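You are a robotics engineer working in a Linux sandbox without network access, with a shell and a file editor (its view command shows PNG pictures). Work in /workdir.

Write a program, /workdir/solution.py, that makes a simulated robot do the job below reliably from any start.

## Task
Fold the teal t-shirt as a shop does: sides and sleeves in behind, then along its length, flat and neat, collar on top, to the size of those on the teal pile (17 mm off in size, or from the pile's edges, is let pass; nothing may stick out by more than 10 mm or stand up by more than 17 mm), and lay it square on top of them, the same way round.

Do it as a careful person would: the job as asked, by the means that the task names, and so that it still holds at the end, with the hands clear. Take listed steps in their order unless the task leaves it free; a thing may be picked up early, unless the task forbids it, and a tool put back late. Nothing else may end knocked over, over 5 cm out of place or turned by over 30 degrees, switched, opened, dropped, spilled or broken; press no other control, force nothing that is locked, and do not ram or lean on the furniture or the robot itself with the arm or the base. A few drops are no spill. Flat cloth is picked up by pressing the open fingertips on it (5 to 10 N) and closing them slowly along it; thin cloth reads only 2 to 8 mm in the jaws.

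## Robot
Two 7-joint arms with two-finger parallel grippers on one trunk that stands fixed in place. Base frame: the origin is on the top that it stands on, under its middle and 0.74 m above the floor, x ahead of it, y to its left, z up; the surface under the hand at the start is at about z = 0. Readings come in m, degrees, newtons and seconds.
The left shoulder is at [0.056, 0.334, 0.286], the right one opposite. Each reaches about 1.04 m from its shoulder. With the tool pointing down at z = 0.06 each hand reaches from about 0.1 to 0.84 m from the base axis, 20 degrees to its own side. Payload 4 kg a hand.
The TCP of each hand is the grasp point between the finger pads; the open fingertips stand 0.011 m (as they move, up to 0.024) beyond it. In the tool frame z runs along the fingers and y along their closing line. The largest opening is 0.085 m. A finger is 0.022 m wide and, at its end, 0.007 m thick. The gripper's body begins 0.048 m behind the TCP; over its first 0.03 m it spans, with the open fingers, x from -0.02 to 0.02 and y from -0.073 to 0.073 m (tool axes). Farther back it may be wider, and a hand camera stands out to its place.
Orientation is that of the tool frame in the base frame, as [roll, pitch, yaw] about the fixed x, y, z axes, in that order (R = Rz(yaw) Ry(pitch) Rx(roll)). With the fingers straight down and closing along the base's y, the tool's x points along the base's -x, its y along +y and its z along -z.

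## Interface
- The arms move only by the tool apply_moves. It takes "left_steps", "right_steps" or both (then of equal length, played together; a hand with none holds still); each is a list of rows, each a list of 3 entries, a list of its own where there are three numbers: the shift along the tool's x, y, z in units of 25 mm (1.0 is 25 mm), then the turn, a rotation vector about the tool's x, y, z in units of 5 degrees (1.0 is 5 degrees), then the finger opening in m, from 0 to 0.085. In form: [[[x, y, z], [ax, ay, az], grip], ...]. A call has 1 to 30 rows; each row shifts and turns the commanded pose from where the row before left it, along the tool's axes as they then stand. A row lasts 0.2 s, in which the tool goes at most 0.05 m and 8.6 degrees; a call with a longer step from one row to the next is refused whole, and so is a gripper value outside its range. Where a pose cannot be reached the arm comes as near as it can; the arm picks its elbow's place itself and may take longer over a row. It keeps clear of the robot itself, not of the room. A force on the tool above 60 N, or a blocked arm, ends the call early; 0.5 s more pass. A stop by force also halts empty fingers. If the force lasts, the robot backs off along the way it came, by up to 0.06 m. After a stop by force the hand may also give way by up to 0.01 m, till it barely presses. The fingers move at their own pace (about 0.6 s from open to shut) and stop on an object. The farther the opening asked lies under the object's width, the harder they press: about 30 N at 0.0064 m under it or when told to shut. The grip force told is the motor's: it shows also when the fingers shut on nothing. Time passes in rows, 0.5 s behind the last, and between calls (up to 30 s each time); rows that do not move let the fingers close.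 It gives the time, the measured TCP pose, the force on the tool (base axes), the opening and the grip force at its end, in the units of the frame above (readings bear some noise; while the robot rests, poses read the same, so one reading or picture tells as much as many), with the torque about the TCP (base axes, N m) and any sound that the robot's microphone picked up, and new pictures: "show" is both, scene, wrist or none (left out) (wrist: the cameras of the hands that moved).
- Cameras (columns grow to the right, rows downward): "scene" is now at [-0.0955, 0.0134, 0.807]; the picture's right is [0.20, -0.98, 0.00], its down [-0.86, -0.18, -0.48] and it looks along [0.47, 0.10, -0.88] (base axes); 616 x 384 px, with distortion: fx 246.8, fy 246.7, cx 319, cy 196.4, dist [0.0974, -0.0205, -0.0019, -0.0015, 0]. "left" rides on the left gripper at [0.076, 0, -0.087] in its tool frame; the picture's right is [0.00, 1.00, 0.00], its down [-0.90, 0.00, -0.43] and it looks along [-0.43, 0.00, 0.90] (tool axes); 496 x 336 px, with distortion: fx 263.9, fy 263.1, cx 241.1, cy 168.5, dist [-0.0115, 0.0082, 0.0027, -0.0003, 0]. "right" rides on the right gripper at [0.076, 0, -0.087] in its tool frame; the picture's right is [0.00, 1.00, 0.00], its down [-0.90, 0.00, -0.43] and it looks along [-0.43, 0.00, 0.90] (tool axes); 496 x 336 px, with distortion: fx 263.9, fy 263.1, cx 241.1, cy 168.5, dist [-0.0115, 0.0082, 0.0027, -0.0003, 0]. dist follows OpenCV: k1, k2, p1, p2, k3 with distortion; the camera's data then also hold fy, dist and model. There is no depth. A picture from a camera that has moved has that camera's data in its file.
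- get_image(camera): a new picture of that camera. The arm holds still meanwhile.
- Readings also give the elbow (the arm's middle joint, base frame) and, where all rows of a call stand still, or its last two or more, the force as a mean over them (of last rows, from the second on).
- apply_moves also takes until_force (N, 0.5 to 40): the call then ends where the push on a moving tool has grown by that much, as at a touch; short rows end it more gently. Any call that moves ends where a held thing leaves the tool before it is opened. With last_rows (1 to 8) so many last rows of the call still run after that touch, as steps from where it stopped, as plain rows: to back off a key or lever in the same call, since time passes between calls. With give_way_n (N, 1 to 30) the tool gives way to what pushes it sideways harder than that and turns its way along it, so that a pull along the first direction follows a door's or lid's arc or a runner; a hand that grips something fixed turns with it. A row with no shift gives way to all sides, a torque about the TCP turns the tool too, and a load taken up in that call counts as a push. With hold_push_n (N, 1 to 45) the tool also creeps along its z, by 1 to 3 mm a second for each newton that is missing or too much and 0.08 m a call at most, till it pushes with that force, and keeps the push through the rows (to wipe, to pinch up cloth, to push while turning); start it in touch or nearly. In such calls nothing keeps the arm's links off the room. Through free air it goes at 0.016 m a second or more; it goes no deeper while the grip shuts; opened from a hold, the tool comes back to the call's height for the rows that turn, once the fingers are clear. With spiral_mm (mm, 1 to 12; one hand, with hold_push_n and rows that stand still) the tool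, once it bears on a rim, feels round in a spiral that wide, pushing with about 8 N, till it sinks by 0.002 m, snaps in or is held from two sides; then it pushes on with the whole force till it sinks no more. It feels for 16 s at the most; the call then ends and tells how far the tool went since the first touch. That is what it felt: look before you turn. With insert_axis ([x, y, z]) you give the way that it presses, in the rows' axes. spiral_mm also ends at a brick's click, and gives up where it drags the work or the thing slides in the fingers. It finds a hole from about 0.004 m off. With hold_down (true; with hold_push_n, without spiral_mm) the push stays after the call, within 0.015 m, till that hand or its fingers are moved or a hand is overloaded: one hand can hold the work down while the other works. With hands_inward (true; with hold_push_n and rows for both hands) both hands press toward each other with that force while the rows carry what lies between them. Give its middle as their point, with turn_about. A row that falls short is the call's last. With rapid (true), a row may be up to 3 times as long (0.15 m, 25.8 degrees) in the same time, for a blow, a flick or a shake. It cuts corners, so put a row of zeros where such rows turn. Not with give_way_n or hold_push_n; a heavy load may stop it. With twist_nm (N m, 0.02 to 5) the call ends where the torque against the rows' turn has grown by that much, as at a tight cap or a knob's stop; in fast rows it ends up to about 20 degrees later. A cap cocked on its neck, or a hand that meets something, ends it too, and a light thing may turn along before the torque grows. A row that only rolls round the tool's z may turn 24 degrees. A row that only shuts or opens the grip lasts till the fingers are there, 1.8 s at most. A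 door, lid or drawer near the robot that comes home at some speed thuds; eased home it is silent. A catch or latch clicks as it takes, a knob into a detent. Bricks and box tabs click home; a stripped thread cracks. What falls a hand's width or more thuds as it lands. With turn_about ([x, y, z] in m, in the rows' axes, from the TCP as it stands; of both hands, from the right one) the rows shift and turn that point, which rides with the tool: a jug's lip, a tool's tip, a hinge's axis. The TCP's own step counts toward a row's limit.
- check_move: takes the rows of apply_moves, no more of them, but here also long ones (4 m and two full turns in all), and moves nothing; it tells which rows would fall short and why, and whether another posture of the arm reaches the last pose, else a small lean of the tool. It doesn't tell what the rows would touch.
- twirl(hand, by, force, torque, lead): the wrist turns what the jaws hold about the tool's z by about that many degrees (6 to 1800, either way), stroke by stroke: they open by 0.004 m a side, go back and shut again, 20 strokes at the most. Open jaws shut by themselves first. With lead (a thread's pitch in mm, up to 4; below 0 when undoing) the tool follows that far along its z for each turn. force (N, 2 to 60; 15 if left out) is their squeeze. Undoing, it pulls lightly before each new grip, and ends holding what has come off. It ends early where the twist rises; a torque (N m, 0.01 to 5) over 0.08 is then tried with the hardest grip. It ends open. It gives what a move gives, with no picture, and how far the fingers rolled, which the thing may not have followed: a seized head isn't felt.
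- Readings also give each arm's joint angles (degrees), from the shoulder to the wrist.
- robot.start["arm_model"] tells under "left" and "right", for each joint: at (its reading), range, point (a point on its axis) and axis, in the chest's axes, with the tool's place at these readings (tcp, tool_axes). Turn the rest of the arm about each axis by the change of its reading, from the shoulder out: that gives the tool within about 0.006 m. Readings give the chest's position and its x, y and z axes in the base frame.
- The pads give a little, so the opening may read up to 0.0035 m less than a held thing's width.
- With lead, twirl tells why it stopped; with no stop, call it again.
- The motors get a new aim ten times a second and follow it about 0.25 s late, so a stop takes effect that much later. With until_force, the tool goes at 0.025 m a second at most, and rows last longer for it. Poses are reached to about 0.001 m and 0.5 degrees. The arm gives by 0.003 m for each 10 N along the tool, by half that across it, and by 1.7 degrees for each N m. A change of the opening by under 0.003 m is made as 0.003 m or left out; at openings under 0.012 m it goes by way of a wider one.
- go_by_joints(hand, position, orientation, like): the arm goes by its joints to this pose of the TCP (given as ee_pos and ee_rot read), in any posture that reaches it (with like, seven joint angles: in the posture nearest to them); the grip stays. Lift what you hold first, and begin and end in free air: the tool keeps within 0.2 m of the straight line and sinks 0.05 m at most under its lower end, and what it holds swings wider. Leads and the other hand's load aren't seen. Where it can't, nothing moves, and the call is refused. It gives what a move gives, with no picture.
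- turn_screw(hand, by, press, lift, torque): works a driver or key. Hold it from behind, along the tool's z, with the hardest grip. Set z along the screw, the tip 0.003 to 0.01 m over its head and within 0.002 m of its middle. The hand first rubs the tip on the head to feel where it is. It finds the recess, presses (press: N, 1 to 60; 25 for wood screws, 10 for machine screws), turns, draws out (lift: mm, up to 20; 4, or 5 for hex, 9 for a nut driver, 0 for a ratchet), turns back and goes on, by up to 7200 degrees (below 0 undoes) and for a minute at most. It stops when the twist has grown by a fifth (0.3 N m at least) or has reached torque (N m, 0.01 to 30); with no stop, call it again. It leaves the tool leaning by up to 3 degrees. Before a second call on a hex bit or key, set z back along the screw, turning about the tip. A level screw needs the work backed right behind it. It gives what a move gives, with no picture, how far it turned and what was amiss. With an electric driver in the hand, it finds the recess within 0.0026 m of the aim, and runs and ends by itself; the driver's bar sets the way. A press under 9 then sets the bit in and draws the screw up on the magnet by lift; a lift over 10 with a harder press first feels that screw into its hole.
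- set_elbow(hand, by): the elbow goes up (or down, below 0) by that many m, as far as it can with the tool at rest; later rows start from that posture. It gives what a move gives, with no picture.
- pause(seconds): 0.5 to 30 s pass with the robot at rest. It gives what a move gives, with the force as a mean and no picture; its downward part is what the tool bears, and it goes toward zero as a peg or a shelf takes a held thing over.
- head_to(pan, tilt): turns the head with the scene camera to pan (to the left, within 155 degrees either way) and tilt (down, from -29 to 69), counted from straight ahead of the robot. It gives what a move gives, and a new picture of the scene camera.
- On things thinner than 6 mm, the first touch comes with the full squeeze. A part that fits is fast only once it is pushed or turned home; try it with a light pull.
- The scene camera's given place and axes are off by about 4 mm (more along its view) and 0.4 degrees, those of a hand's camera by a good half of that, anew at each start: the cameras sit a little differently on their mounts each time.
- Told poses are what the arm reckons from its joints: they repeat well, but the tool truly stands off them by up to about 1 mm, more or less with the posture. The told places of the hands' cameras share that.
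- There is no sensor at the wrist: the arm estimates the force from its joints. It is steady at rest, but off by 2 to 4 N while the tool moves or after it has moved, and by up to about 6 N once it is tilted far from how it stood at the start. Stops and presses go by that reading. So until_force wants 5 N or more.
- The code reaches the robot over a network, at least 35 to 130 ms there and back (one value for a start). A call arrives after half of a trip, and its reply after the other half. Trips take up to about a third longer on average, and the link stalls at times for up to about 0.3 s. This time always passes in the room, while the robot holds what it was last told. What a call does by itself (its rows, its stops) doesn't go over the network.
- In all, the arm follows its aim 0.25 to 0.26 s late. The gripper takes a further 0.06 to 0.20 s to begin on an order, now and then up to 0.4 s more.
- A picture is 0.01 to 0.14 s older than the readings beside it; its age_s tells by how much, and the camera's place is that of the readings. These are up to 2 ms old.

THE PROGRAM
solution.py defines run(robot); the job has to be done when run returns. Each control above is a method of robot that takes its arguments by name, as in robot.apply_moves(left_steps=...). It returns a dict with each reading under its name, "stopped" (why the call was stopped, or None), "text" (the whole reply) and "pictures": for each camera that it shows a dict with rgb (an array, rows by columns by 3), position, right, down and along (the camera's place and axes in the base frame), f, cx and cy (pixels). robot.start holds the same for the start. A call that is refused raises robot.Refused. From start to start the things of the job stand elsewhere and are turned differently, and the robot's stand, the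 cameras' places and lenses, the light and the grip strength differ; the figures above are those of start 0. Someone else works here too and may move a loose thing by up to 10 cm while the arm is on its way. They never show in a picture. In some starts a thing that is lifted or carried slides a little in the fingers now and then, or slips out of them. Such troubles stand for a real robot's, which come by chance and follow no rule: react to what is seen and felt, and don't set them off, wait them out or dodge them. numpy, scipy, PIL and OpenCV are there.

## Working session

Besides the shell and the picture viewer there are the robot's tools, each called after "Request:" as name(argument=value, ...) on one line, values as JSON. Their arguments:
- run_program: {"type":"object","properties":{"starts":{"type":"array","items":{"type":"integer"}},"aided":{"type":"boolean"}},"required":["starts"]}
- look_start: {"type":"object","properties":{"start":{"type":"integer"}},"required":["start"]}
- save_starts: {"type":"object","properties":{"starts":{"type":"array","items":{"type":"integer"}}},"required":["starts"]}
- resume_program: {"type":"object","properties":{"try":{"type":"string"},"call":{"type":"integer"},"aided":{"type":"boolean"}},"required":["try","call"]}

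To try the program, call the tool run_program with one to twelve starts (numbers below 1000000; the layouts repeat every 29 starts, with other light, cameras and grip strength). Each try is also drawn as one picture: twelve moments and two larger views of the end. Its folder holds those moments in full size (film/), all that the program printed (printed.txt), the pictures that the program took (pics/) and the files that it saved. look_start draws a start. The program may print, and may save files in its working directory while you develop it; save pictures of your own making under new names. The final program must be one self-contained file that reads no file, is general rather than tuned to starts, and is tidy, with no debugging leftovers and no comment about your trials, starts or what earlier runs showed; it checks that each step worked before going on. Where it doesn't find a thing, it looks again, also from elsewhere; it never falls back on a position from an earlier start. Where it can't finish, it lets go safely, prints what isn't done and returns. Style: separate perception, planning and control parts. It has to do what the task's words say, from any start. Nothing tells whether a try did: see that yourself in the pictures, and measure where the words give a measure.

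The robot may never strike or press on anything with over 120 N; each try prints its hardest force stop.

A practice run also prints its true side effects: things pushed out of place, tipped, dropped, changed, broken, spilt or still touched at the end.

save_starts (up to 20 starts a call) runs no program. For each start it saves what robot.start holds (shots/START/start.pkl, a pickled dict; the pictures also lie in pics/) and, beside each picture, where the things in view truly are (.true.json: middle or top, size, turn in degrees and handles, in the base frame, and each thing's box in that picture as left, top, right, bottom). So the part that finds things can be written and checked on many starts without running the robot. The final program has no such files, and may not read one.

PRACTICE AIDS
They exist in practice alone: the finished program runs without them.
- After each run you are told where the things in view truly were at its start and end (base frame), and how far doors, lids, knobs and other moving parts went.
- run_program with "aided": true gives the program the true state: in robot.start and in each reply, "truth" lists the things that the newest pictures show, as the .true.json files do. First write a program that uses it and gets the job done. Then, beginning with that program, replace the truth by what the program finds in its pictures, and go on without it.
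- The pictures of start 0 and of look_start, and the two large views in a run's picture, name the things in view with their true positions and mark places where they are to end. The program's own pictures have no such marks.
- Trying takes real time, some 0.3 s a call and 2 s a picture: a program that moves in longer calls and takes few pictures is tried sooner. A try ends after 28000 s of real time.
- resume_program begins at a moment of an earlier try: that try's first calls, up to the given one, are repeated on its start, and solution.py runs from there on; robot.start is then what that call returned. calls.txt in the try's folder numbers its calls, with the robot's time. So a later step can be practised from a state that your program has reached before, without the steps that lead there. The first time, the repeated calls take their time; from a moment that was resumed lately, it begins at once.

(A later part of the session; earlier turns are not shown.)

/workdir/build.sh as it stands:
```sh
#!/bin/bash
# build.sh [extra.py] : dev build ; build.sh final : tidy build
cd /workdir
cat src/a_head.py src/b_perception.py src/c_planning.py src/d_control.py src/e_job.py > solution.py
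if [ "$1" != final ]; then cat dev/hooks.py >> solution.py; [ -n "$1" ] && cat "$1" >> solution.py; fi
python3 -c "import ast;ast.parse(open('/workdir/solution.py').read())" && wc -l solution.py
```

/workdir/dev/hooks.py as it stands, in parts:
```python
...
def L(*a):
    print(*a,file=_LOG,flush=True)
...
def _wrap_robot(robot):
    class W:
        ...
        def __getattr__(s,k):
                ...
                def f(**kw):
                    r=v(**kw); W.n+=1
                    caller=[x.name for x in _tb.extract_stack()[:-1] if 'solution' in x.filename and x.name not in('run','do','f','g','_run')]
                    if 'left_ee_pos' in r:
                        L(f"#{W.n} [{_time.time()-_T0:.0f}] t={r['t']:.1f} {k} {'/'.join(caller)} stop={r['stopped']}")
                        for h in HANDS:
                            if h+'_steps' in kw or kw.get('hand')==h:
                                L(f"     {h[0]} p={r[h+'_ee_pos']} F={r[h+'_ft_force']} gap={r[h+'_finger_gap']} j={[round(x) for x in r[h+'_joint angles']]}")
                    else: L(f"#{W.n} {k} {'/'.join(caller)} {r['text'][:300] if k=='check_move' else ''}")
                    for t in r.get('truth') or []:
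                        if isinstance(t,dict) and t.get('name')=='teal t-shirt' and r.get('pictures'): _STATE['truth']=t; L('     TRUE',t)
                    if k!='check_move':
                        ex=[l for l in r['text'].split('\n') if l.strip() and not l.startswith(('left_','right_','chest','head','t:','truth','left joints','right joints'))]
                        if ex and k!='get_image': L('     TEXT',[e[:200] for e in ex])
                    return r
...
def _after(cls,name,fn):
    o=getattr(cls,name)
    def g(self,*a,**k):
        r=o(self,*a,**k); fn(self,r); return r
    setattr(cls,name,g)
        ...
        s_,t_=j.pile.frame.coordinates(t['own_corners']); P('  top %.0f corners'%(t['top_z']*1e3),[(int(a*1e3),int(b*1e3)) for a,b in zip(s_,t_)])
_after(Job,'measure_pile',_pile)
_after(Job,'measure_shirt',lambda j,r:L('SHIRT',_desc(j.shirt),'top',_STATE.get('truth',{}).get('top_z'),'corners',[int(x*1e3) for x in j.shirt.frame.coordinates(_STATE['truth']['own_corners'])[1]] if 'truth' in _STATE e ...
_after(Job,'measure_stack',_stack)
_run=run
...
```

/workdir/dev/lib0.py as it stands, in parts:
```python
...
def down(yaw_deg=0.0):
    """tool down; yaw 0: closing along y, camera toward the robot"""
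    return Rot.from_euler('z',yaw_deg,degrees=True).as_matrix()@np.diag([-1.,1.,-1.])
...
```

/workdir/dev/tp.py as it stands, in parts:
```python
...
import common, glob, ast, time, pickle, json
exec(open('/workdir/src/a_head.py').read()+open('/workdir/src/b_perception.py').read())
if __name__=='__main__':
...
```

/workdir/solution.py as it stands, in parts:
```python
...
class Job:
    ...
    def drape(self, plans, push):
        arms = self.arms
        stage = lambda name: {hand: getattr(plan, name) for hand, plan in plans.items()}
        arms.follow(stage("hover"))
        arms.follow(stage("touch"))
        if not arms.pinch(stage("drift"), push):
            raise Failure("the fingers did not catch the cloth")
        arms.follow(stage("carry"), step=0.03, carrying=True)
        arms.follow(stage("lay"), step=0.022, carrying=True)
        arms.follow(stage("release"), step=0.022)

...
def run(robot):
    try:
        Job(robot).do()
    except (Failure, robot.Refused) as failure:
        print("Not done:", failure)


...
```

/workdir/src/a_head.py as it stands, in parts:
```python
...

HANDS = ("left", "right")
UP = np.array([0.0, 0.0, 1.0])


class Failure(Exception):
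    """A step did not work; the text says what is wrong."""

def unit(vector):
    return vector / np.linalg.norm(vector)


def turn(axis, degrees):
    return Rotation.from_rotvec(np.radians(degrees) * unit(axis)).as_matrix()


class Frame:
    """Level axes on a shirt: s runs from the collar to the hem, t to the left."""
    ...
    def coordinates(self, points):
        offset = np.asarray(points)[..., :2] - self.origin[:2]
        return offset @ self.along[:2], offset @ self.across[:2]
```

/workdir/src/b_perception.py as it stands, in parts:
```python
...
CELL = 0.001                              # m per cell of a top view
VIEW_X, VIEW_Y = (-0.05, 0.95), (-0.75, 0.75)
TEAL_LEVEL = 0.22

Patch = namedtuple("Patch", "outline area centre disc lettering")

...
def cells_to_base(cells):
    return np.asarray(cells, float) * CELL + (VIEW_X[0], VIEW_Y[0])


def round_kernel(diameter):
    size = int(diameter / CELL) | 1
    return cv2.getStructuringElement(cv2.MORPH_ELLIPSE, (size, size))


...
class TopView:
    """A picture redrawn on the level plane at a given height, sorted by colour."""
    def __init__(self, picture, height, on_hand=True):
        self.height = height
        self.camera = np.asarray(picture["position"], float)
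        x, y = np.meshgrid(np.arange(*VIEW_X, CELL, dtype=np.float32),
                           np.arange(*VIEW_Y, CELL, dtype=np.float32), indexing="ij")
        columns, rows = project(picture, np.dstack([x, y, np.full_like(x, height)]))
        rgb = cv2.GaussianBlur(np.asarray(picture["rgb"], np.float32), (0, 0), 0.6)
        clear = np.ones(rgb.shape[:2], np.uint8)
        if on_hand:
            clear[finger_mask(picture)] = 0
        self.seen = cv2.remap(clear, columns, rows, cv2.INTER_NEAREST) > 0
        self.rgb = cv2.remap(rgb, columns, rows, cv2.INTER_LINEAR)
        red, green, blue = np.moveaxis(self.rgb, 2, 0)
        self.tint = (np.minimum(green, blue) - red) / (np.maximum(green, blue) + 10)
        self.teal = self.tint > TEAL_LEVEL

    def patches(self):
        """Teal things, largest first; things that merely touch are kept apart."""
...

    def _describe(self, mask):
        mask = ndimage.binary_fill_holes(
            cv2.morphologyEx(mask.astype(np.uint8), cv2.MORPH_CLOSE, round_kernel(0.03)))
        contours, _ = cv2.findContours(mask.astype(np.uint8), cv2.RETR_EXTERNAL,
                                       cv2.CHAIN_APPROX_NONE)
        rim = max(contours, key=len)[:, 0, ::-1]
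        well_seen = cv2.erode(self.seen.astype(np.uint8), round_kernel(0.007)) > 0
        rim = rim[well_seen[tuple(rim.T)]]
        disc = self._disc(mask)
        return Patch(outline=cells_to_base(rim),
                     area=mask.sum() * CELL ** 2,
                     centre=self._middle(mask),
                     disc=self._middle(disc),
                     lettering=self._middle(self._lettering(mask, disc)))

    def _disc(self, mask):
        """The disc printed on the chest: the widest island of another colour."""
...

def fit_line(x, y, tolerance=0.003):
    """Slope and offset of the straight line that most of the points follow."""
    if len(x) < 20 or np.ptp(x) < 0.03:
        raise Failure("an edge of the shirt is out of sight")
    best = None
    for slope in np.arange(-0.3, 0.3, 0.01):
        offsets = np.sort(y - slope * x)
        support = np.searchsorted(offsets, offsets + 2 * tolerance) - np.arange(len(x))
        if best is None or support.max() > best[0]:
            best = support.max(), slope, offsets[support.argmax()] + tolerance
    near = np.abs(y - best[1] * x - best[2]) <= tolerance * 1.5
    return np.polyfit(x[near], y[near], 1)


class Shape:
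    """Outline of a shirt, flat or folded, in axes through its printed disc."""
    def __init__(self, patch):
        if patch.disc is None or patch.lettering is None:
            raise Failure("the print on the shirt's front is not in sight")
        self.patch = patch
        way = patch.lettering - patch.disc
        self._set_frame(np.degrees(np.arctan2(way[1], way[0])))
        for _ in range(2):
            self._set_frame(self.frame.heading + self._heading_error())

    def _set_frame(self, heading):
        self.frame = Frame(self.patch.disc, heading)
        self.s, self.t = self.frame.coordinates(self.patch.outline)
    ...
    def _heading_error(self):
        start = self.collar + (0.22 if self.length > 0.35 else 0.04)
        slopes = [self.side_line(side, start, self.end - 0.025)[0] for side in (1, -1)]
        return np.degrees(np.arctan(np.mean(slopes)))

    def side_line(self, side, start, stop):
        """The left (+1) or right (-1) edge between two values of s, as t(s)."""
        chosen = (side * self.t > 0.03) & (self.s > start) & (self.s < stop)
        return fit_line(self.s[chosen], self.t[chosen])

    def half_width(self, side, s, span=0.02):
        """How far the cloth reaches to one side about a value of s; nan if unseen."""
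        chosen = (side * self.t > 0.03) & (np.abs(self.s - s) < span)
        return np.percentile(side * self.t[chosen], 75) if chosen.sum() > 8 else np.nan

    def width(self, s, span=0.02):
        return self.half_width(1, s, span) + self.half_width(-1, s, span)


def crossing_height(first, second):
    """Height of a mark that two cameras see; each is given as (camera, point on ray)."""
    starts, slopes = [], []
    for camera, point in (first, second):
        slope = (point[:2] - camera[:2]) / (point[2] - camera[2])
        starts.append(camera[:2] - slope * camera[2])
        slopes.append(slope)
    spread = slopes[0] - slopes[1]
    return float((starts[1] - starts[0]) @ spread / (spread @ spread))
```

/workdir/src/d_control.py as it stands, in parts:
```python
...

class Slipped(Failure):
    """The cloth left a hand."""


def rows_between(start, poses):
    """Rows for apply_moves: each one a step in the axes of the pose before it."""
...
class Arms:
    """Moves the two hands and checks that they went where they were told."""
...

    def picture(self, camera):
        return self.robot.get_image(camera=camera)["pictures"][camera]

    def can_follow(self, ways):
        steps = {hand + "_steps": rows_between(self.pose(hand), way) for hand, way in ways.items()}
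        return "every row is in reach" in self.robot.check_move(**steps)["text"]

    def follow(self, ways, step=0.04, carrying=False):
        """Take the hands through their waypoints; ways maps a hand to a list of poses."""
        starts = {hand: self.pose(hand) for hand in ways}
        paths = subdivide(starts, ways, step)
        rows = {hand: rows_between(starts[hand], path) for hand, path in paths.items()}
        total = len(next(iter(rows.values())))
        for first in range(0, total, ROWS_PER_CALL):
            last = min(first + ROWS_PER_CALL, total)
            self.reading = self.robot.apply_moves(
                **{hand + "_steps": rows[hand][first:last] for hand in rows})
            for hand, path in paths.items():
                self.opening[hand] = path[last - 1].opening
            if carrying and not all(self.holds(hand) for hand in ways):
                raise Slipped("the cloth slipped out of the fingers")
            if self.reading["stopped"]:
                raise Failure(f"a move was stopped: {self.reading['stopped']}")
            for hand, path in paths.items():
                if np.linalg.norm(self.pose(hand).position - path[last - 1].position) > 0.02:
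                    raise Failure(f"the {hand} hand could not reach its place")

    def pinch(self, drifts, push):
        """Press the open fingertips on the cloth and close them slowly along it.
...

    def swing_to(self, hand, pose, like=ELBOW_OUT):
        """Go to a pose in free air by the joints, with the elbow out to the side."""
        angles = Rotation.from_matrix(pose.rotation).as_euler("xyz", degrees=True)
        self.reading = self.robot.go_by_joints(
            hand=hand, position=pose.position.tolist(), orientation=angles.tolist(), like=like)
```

```bash
cd /workdir && cp -r src src_v1 && python3 - <<'E'
s=open('src/b_perception.py').read()
s=s.replace('''Patch = namedtuple("Patch", "outline area centre disc lettering")''','''FOLDED_AREA = (0.012, 0.062)              # m^2 that a folded shirt covers

Patch = namedtuple("Patch", "outline hidden area centre disc lettering")''').replace('TEAL_LEVEL = 0.22\n\n','TEAL_LEVEL = 0.22\n')
s=s.replace('''        self.height = height
        self.camera = np.asarray(picture["position"], float)
''','')
s=s.replace('''    def _describe(self, mask):''','''    def contradiction(self, earlier, about):
        """Area near a point that shows cloth where there was none, or none where it was."""
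        band = round_kernel(0.028)
        cloth_allowed = cv2.dilate((earlier.teal | ~earlier.seen).astype(np.uint8), band) > 0
        cloth_due = cv2.erode(earlier.teal.astype(np.uint8), band) > 0
        green = self.rgb[..., 1]
        bare = ~self.teal & (green > 0.5 * np.median(green[self.seen]))
        wrong = self.seen & ((self.teal & ~cloth_allowed) | (bare & cloth_due))
        wrong = cv2.morphologyEx(wrong.astype(np.uint8), cv2.MORPH_OPEN, round_kernel(0.005))
        distances = np.linalg.norm(cells_to_base(np.argwhere(wrong)) - about[:2], axis=1)
        return (distances < 0.16).sum() * CELL ** 2

    def _describe(self, mask):''')
s=s.replace('''        rim = rim[well_seen[tuple(rim.T)]]
        disc = self._disc(mask)
        return Patch(outline=cells_to_base(rim),
''','''        in_sight = well_seen[tuple(rim.T)]
        disc = self._disc(mask)
        return Patch(outline=cells_to_base(rim[in_sight]),
                     hidden=cells_to_base(rim[~in_sight]),
''')
s=s.replace('''def fit_line(''','''def pick_patch(patches, folded, near=None):
    """The folded or the spread shirt among the patches, nearest to a place; or None."""
    low, high = FOLDED_AREA if folded else (FOLDED_AREA[1] * 0.9, np.inf)
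    fitting = [patch for patch in patches if low < patch.area < high]
    if near is not None:
        fitting.sort(key=lambda patch: np.linalg.norm(patch.centre - near[:2]))
    return fitting[0] if fitting else None


def fit_line(''')
s=s.replace('''            self._set_frame(self.frame.heading + self._heading_error())
''','''            self._set_frame(self.frame.heading + self._heading_error())
        if (np.abs(self.frame.coordinates(patch.hidden)[1]) < 0.085).any():
            raise Failure("an end of the shirt is out of sight")
''')
i=s.index('    def width(self')
s=s[:i]+'''    def width(self, s, span=0.02):
        return self.half_width(1, s, span) + self.half_width(-1, s, span)

    def middle(self):
        """Axes through the middle of the outline."""
        s = (self.collar + self.end) / 2
        left, right = (self.half_width(side, s, self.length / 3) for side in (1, -1))
        t = np.nan_to_num((left - right) / 2)
        return Frame(self.frame.point(s, t), self.frame.heading)


'''
open('src/b_perception.py','w').write(s)
E
cat > src/c_planning.py <<'E'
# --------------------------------------------------------------------------
# Planning
# --------------------------------------------------------------------------

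OPEN, SHUT = 0.085, 0.0
FINGER_WIDTH = 0.022
CAMERA_MOUNT = np.array([0.076, 0.0, -0.087])
FINGERS_DOWN = np.diag([-1.0, 1.0, -1.0])
SHORTEST_STRETCH, LONGEST_STRETCH = 0.375, 0.955      # shares of the arm's length

PINCH_OPENING = 0.06                      # wide enough to gather every layer
HOVER = 0.10

SIDE_AT_SHOULDER, SIDE_AT_HEM = 0.05, 0.02    # pinches, m from the shirt's ends
SIDE_GATHER = 0.028                       # the pinch moves inward: the body stays put
SIDE_DRAG = 0.008                         # pulls the front taut at the end
SPREAD, SHOULDER_SPREAD = 0.012, 0.008    # the folded sides open this far in the air
# (inward, up) for the pinch: the sleeve hangs free, and a finished fold stays down.
FIRST_SWING = [(0.095, 0.095), (0.19, 0.19), (0.16, 0.16)]
SECOND_SWING = [(0.0675, 0.0925), (0.135, 0.185), (0.155, 0.16)]

MIDDLE_INSET = 0.052                      # pinches, m from the strip's edges
MIDDLE_ALLOWANCE = 0.003                  # cloth taken up by the bend of the fold
HANDS_APART = 45                          # degrees between two hands side by side
LAY_SHORT = 0.035                         # the gathered ridge unrolls this far

PAT_PITCH, PAT_INSET = 0.028, 0.013

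Pose = namedtuple("Pose", "position rotation opening")
Pile = namedtuple("Pile", "frame length width top")
Drape = namedtuple("Drape", "hover touch drift carry lay release")


def fingertip_length(opening):
    """How far the fingertips stand beyond the TCP; they swing forward as they shut."""
    return np.sqrt(0.057 ** 2 - (opening / 2 - 0.0053) ** 2) - 0.0328


def pointing_down(yaw):
    """Fingers down; at yaw 180 they close along y and the camera is on the far side."""
    return turn(UP, yaw) @ FINGERS_DOWN


def fingertips_at(point, rotation, opening):
    """The pose with the fingertips over a point and their lowest corner level with it."""
    corner = FINGER_WIDTH / 2 * abs(rotation[2, 0])
    return Pose(point - fingertip_length(opening) * rotation[:, 2] + corner * UP,
                rotation, opening)


def raised(pose, by):
    return pose._replace(position=pose.position + by * UP)


def rest_pose(hand, yaw=180.0):
    return Pose(np.array([0.42, SIDE_OF[hand] * 0.33, 0.26]), pointing_down(yaw), OPEN)


class Reach:
    """What an arm can reach, judged by the distance from its shoulder to its wrist."""

    def __init__(self, start, hand):
        model = start["arm_model"][hand]
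        joints = np.asarray(model["point"], float)
        self.shoulder = (np.asarray(start["chest position"])
                         + joints[1] @ np.asarray(start["chest axes"]))
        self.hand_length = np.linalg.norm(np.asarray(model["tcp"]) - joints[5])
        self.arm_length = (np.linalg.norm(joints[3] - joints[1])
                           + np.linalg.norm(joints[5] - joints[3]))

    def stretch(self, pose):
        wrist = pose.position - self.hand_length * pose.rotation[:, 2]
        return np.linalg.norm(wrist - self.shoulder) / self.arm_length

    def leaned(self, point, rotation, opening, axis=None):
        """The fingertips at a point, the hand leaned just enough to keep it in reach."""
        toward = np.cross(-rotation[:, 2], self.shoulder - point)
        axis = toward if axis is None else axis * np.sign(axis @ toward)
        if self.stretch(fingertips_at(point, rotation, opening)) < SHORTEST_STRETCH:
            axis = -axis
        for degrees in range(0, 52, 2):
            pose = fingertips_at(point, turn(axis, degrees) @ rotation, opening)
            if SHORTEST_STRETCH <= self.stretch(pose) <= LONGEST_STRETCH:
                break
        return pose


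def look_pose(reach, frame, far_edge, height):
    """The hand camera over a thing, with the thing's far edge near the picture's top."""
    for tilt in range(0, 32, 2):
        rotation = pointing_down(frame.heading + 180) @ turn(np.array([0, 1.0, 0]), tilt)
        camera = frame.point(far_edge - height * np.tan(np.radians(tilt)), 0, height)
        pose = Pose(camera - rotation @ CAMERA_MOUNT, rotation, OPEN)
        if reach.stretch(pose) <= 0.87:
            break
    return pose


def side_fold_line(shape, side, width, second):
    """Where one side is to be folded, as (s, half width) at the shoulder and at the hem."""
    line = []
    for s, spread in ((shape.collar + SIDE_AT_SHOULDER, SPREAD + SHOULDER_SPREAD),
                      (shape.end - SIDE_AT_HEM, SPREAD)):
        half = (width - spread) / 2
        if second:
            other = np.polyval(shape.side_line(-side, shape.collar + 0.04, shape.end - 0.01), s)
            half += np.clip(half - abs(other), -0.016, 0.016)
        line.append((s, half))
    return line


def plan_side_fold(reach, point, frame, side, second):
    """One hand's part in draping a side of the shirt underneath."""
    outward = side * frame.across
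    grip = reach.leaned(point, pointing_down(frame.heading + 180), PINCH_OPENING,
                        axis=frame.across).rotation

    def at(out, up, opening=SHUT):
        return reach.leaned(point + (out - SIDE_GATHER) * outward + up * UP, grip, opening)

    swing = SECOND_SWING if second else FIRST_SWING
    inward, up = swing[-1]
    return Drape(hover=[at(SIDE_GATHER, HOVER, OPEN)],
                 touch=[at(SIDE_GATHER, HOVER / 2, PINCH_OPENING),
                        fingertips_at(point + 0.004 * UP, grip, PINCH_OPENING)],
                 drift=-SIDE_GATHER * outward,
                 carry=[at(-a, b) for a, b in swing[:-1]],
                 lay=[at(-inward, up), at(-inward / 2, up / 2 + 0.006), at(0, 0.012),
                      at(SIDE_DRAG, 0.012)],
                 release=[at(SIDE_DRAG, 0.012, 0.025), at(0.05, 0.018, 0.025),
                          at(0.05, 0.18, 0.025)])


def side_by_side(frame, side, lean, pitch=0.0):
    """Fingers that close along the shirt, the wrist leaned out to its own side."""
    return (turn(frame.across, pitch) @ turn(frame.along, -side * lean)
            @ pointing_down(frame.heading + 90))


def share_leans(reaches, shape, pile):
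    """The arm far from the pile leans as much as it can; this helps it reach over there."""
    point = shape.frame.point(shape.collar + pile.length, 0.035, 0.02)
    for lean in range(HANDS_APART, 0, -3):
        pose = fingertips_at(point, side_by_side(shape.frame, 1, lean), SHUT)
        if reaches["left"].stretch(pose) >= SHORTEST_STRETCH:
            break
    return {"left": lean, "right": HANDS_APART - lean}


def plan_length_fold(reach, shape, pile, side, lean):
    """One hand's part in lifting the strip by its middle and draping it onto the pile."""
    fold = shape.collar + pile.length + MIDDLE_ALLOWANCE
    left, right = (shape.half_width(k, fold, 0.03) for k in (1, -1))
    offset = side * ((left + right) / 2 - MIDDLE_INSET)
    point = shape.frame.point(fold, (left - right) / 2 + offset)
    hang = max(shape.end - fold, fold - shape.collar)
    run = hang - 0.015

    def on_table(up, opening=SHUT):
        return fingertips_at(point + up * UP, side_by_side(shape.frame, side, lean), opening)

    def on_pile(back, up, pitch, opening=SHUT):
        place = pile.frame.point(pile.length / 2 - LAY_SHORT - back, offset, pile.top + up)
        return reach.leaned(place, side_by_side(pile.frame, side, lean, pitch), opening)

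    return Drape(hover=[on_table(HOVER, OPEN)],
                 touch=[on_table(HOVER / 2, PINCH_OPENING), on_table(0.004, PINCH_OPENING)],
                 drift=np.zeros(3),
                 carry=[on_table(hang + 0.04), on_pile(run, hang + 0.01, 0)],
                 lay=[on_pile(run, run - 0.005, 0), on_pile(run / 2 + 0.012, run / 2 + 0.008, 10),
                      on_pile(0.025, 0.02, 20), on_pile(0, 0.02, 20)],
                 release=[on_pile(0, 0.02, 20, 0.03), on_pile(-0.03, 0.04, 20, 0.03),
                          on_pile(-0.03, 0.16, 0, 0.03)])


def plan_patting(reach, stack, pile):
    """Poses on the folded edges and the chest, left and right in turn so the pulls cancel."""
    sides = [(s, side * (stack.half_width(side, s, 0.012) - PAT_INSET))
             for s in np.arange(stack.collar + 0.06, stack.end - 0.02, PAT_PITCH)
             for side in (1, -1)]
    middle = stack.frame.coordinates(stack.middle().origin)[1]
    end = [(stack.end - PAT_INSET, middle + side * t)
           for t in (0.06, 0.036, 0.012) for side in (1, -1)]
    chest = [(s, middle + t) for s in (0.02, -0.01, -0.04) for t in (0.045, 0.01)]
    points = [stack.frame.point(s, t) for s, t in sides + end + chest if np.isfinite(t)]
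    limits = np.array([pile.length, pile.width]) / 2 - 0.012
    on_pile = np.clip(np.transpose(pile.frame.coordinates(points)), -limits, limits)
    upright = pointing_down(pile.frame.heading + 180)
    return [reach.leaned(pile.frame.point(s, t, pile.top), upright, SHUT) for s, t in on_pile]


def stack_faults(stack, pile):
    """What is wrong with the shirt on the pile, in words."""
    s, t = pile.frame.coordinates(stack.patch.outline)
    edges = np.array([[-s.min(), s.max()], [-t.min(), t.max()]])
    errors = edges - np.array([[pile.length], [pile.width]]) / 2
    faults = []
    if np.abs(errors.sum(axis=1)).max() > TOLERANCE:
        faults.append("the shirt measures {:.0f} x {:.0f} mm".format(*1000 * edges.sum(axis=1)))
    if np.abs(errors).max() > TOLERANCE:
        faults.append(f"an edge lies {1000 * np.abs(errors).max():.0f} mm off the pile's")
    return faults


E
python3 - <<'E'
s=open('/workdir/src/a_head.py').read()
s=s.replace('''HANDS = ("left", "right")
''','''HANDS = ("left", "right")
SIDE_OF = {"left": 1, "right": -1}
HAND_ON = {1: "left", -1: "right"}
TOLERANCE = 0.017                         # m that the size or an edge may be off
''').replace('''def unit(vector):''','''class Setback(Failure):
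    """A step did not work, but can be tried again."""


def unit(vector):''')
open('/workdir/src/a_head.py','w').write(s)
s=open('/workdir/src/d_control.py').read()
s=s.replace('class Slipped(Failure)','class Slipped(Setback)')
i=s.index('    def can_follow'); j=s.index('    def follow')
s=s[:i]+s[j:]
s=s.replace('''    def picture(self, camera):''','''    def fingertip_height(self, hand):
        pose = self.pose(hand)
        return pose.position[2] + fingertip_length(pose.opening) * pose.rotation[2, 2]

    def picture(self, camera):''')
s=s.replace('''    def swing_to(''','''    def press(self, hand, depth, force):
        """Lower a hand slowly, by depth at the most; tells whether it met that force."""
        pose = self.pose(hand)
        count = int(np.ceil(depth / 0.005))
        way = [raised(pose, -depth * (k + 1) / count) for k in range(count)]
        self.reading = self.robot.apply_moves(until_force=force,
                                              **{hand + "_steps": rows_between(pose, way)})
        return bool(self.reading["stopped"])

    def swing_to(''')
open('/workdir/src/d_control.py','w').write(s)
E
cat > src/e_job.py <<'E'
# --------------------------------------------------------------------------
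# The job
# --------------------------------------------------------------------------

ATTEMPTS = 4
HEAD_TURNS = [(0, 60), (-35, 55), (35, 55), (0, 40)]      # pan, tilt
CLOTH_HEIGHT = 0.004
PILE_HEIGHT_GUESS = 0.035
ROUNDED_EDGES = 0.006                     # m of a folded shirt's size that the outline misses
PINCH_PUSH, PAT_PUSH, TOUCH_PUSH = 8.0, 10.0, 6.0
MOVED_AREA = 0.0012                       # m^2 of changed picture that mean a move


class Job:
    def __init__(self, robot):
        self.robot = robot
        self.arms = Arms(robot)
        self.shirt = None
        self.shirt_view = None
        self.pile = None

    # Looking

    def survey(self, folded, picture=None):
        """Rough place of the pile or the shirt; the head turns till it sees it."""
        for pan, tilt in [(None, None)] * (picture is not None) + HEAD_TURNS:
            if pan is not None:
                picture = self.robot.head_to(pan=pan, tilt=tilt)["pictures"]["scene"]
            patch = pick_patch(TopView(picture, 0.01, on_hand=False).patches(), folded)
            if patch is not None:
                return Frame(patch.centre, 0.0)
        raise Failure(f"the teal {'pile' if folded else 'shirt'} is nowhere in sight")

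    def observe(self, hand, frame, folded, level):
        """The view and the shape of the pile or the shirt, expected about a frame's origin."""
        far_edge = 0.13 if folded else 0.235
        for attempt in range(ATTEMPTS):
            height = 0.42 + 0.03 * attempt
            self.arms.follow({hand: [look_pose(self.arms.reach[hand], frame, far_edge, height)]})
            view = TopView(self.arms.picture(hand), level)
            patch = pick_patch(view.patches(), folded, near=frame.origin)
            try:
                if patch is None:
                    raise Failure("the cloth is not where it was")
                if folded and len(patch.hidden):
                    raise Failure("a part of the pile is out of sight")
                return view, Shape(patch)
            except Failure as failure:
                reason = failure
            if patch is None or attempt == 1:
                self.rest(hand)
                frame = self.survey(folded)
            else:
                frame = Frame(patch.centre, frame.heading)
        raise reason

    def look_at_shirt(self, hand, frame=None):
        self.shirt_view, self.shirt = self.observe(hand, frame or self.shirt.middle(), False,
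                                                   CLOTH_HEIGHT)
        self.rest(hand)

    def look_at_pile(self, frame, top):
        _, shape = self.observe("right", frame, True, top - 0.011)
        width = shape.width((shape.collar + shape.end) / 2, shape.length / 3)
        self.pile = Pile(shape.middle(), shape.length + ROUNDED_EDGES, width + ROUNDED_EDGES, top)

    def look_at_stack(self):
        return self.observe("right", self.pile.frame, True, self.pile.top + 0.012)[1]

    def measure_pile(self, frame):
        """The pile's height by touch, and its place and size by sight."""
        self.look_at_pile(frame, PILE_HEIGHT_GUESS)
        for _ in range(ATTEMPTS):
            frame = self.pile.frame
            above = self.arms.reach["right"].leaned(frame.point(0, 0, 0.14),
                                                    pointing_down(frame.heading + 180), SHUT)
            self.arms.follow({"right": [above]})
            touched = self.arms.press("right", 0.13, TOUCH_PUSH)
            top = self.arms.fingertip_height("right") + 0.001
            self.arms.follow({"right": [above]})
            self.look_at_pile(frame, top if touched else PILE_HEIGHT_GUESS)
            if touched and np.linalg.norm(self.pile.frame.origin - frame.origin) < 0.03:
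                return self.rest("right")
        raise Failure("the pile's top could not be felt")

    def check_unmoved(self):
        """From just above the cloth: does it still lie as it was seen?"""
        for hand in HANDS:
            view = TopView(self.arms.picture(hand), CLOTH_HEIGHT)
            if view.contradiction(self.shirt_view, self.arms.pose(hand).position) > MOVED_AREA:
                raise Setback("the shirt has been moved")

    # Handling

    def rest(self, *hands):
        for hand in hands:
            self.arms.follow({hand: [rest_pose(hand)]})

    def lift(self, plans):
        self.arms.follow(stage(plans, "hover"))
        self.check_unmoved()
        self.arms.follow(stage(plans, "touch"))
        if not self.arms.pinch(stage(plans, "drift"), PINCH_PUSH):
            raise Setback("the fingers did not catch the cloth")
        self.arms.follow(stage(plans, "carry"), step=0.03, carrying=True)

    def lay(self, plans):
        self.arms.follow(stage(plans, "lay"), step=0.022, carrying=True)
        self.arms.follow(stage(plans, "release"), step=0.022)

    def fold_side(self, side, second):
        at_shoulder, at_hem = HAND_ON[-side], HAND_ON[side]
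        frame = self.shirt.frame
        line = side_fold_line(self.shirt, side, self.pile.width, second)
        plans = {hand: plan_side_fold(self.arms.reach[hand], frame.point(s, side * half),
                                      frame, side, second)
                 for hand, (s, half) in zip((at_shoulder, at_hem), line)}
        self.arms.follow({at_hem: plans[at_hem].hover})
        self.lift(plans)
        self.lay(plans)
        self.rest(at_shoulder, at_hem)
        self.look_at_shirt(at_shoulder)

    def fold_onto_pile(self):
        self.look_at_pile(self.pile.frame, self.pile.top)
        self.rest("right")
        leans = share_leans(self.arms.reach, self.shirt, self.pile)
        plans = {hand: plan_length_fold(self.arms.reach[hand], self.shirt, self.pile,
                                        SIDE_OF[hand], leans[hand]) for hand in HANDS}
        self.lift(plans)
        self.lay(plans)
        self.arms.follow({"left": [rest_pose("left", 90)]})

    def pat_down(self):
        """Flatten the folds with light presses of the shut fingertips."""
        back_up = []
        for pose in plan_patting(self.arms.reach["right"], self.look_at_stack(), self.pile):
            self.arms.follow({"right": back_up + [raised(pose, 0.055), raised(pose, 0.024)]})
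            self.arms.press("right", 0.025, PAT_PUSH)
            back_up = [raised(pose, 0.055)]
        self.arms.follow({"right": [raised(back_up[0], HOVER)]})

    def do(self):
        first_picture = self.robot.start["pictures"]["scene"]
        for hand in HANDS:
            self.arms.swing_to(hand, rest_pose(hand))
        self.measure_pile(self.survey(True, first_picture))
        self.look_at_shirt("left", self.survey(False, first_picture))
        self.fold_side(1, second=False)
        self.fold_side(-1, second=True)
        self.fold_onto_pile()
        self.pat_down()
        faults = stack_faults(self.look_at_stack(), self.pile)
        if faults:
            raise Failure("; ".join(faults))


def stage(plans, name):
    return {hand: getattr(plan, name) for hand, plan in plans.items()}


def run(robot):
    try:
        Job(robot).do()
    except (Failure, robot.Refused) as failure:
        print("Not done:", failure)


E
python3 - <<'E'
s=open('/workdir/dev/hooks.py').read()
s=s.replace("_after(Job,'measure_pile',_pile)","_after(Job,'look_at_pile',_pile)").replace("_after(Job,'measure_shirt'","_after(Job,'look_at_shirt'").replace("_after(Job,'measure_stack'","_after(TopView,'contradiction',lambda v,r:L('NOTE contra %.1f'%(r*1e4)))\n_after(Job,'look_at_stack'")
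s=s.replace("'_run')]","'_run','<lambda>')]")
i=s.index('_ST=[]'); s=s[:i]+'''def _hook_apex():
    o=Job.lay
    def g(j,plans):
        if j.arms.pose('right').position[2]>0.26:
            for c in('scene','left','right'): j.arms.picture(c)
        o(j,plans)
    Job.lay=g
'''
open('/workdir/dev/hooks.py','w').write(s)
E
echo "_hook_apex()" > dev/x.py; ./build.sh dev/x.py; python3 -m pyflakes solution.py 2>/dev/null | head
```

```text
824 solution.py
```

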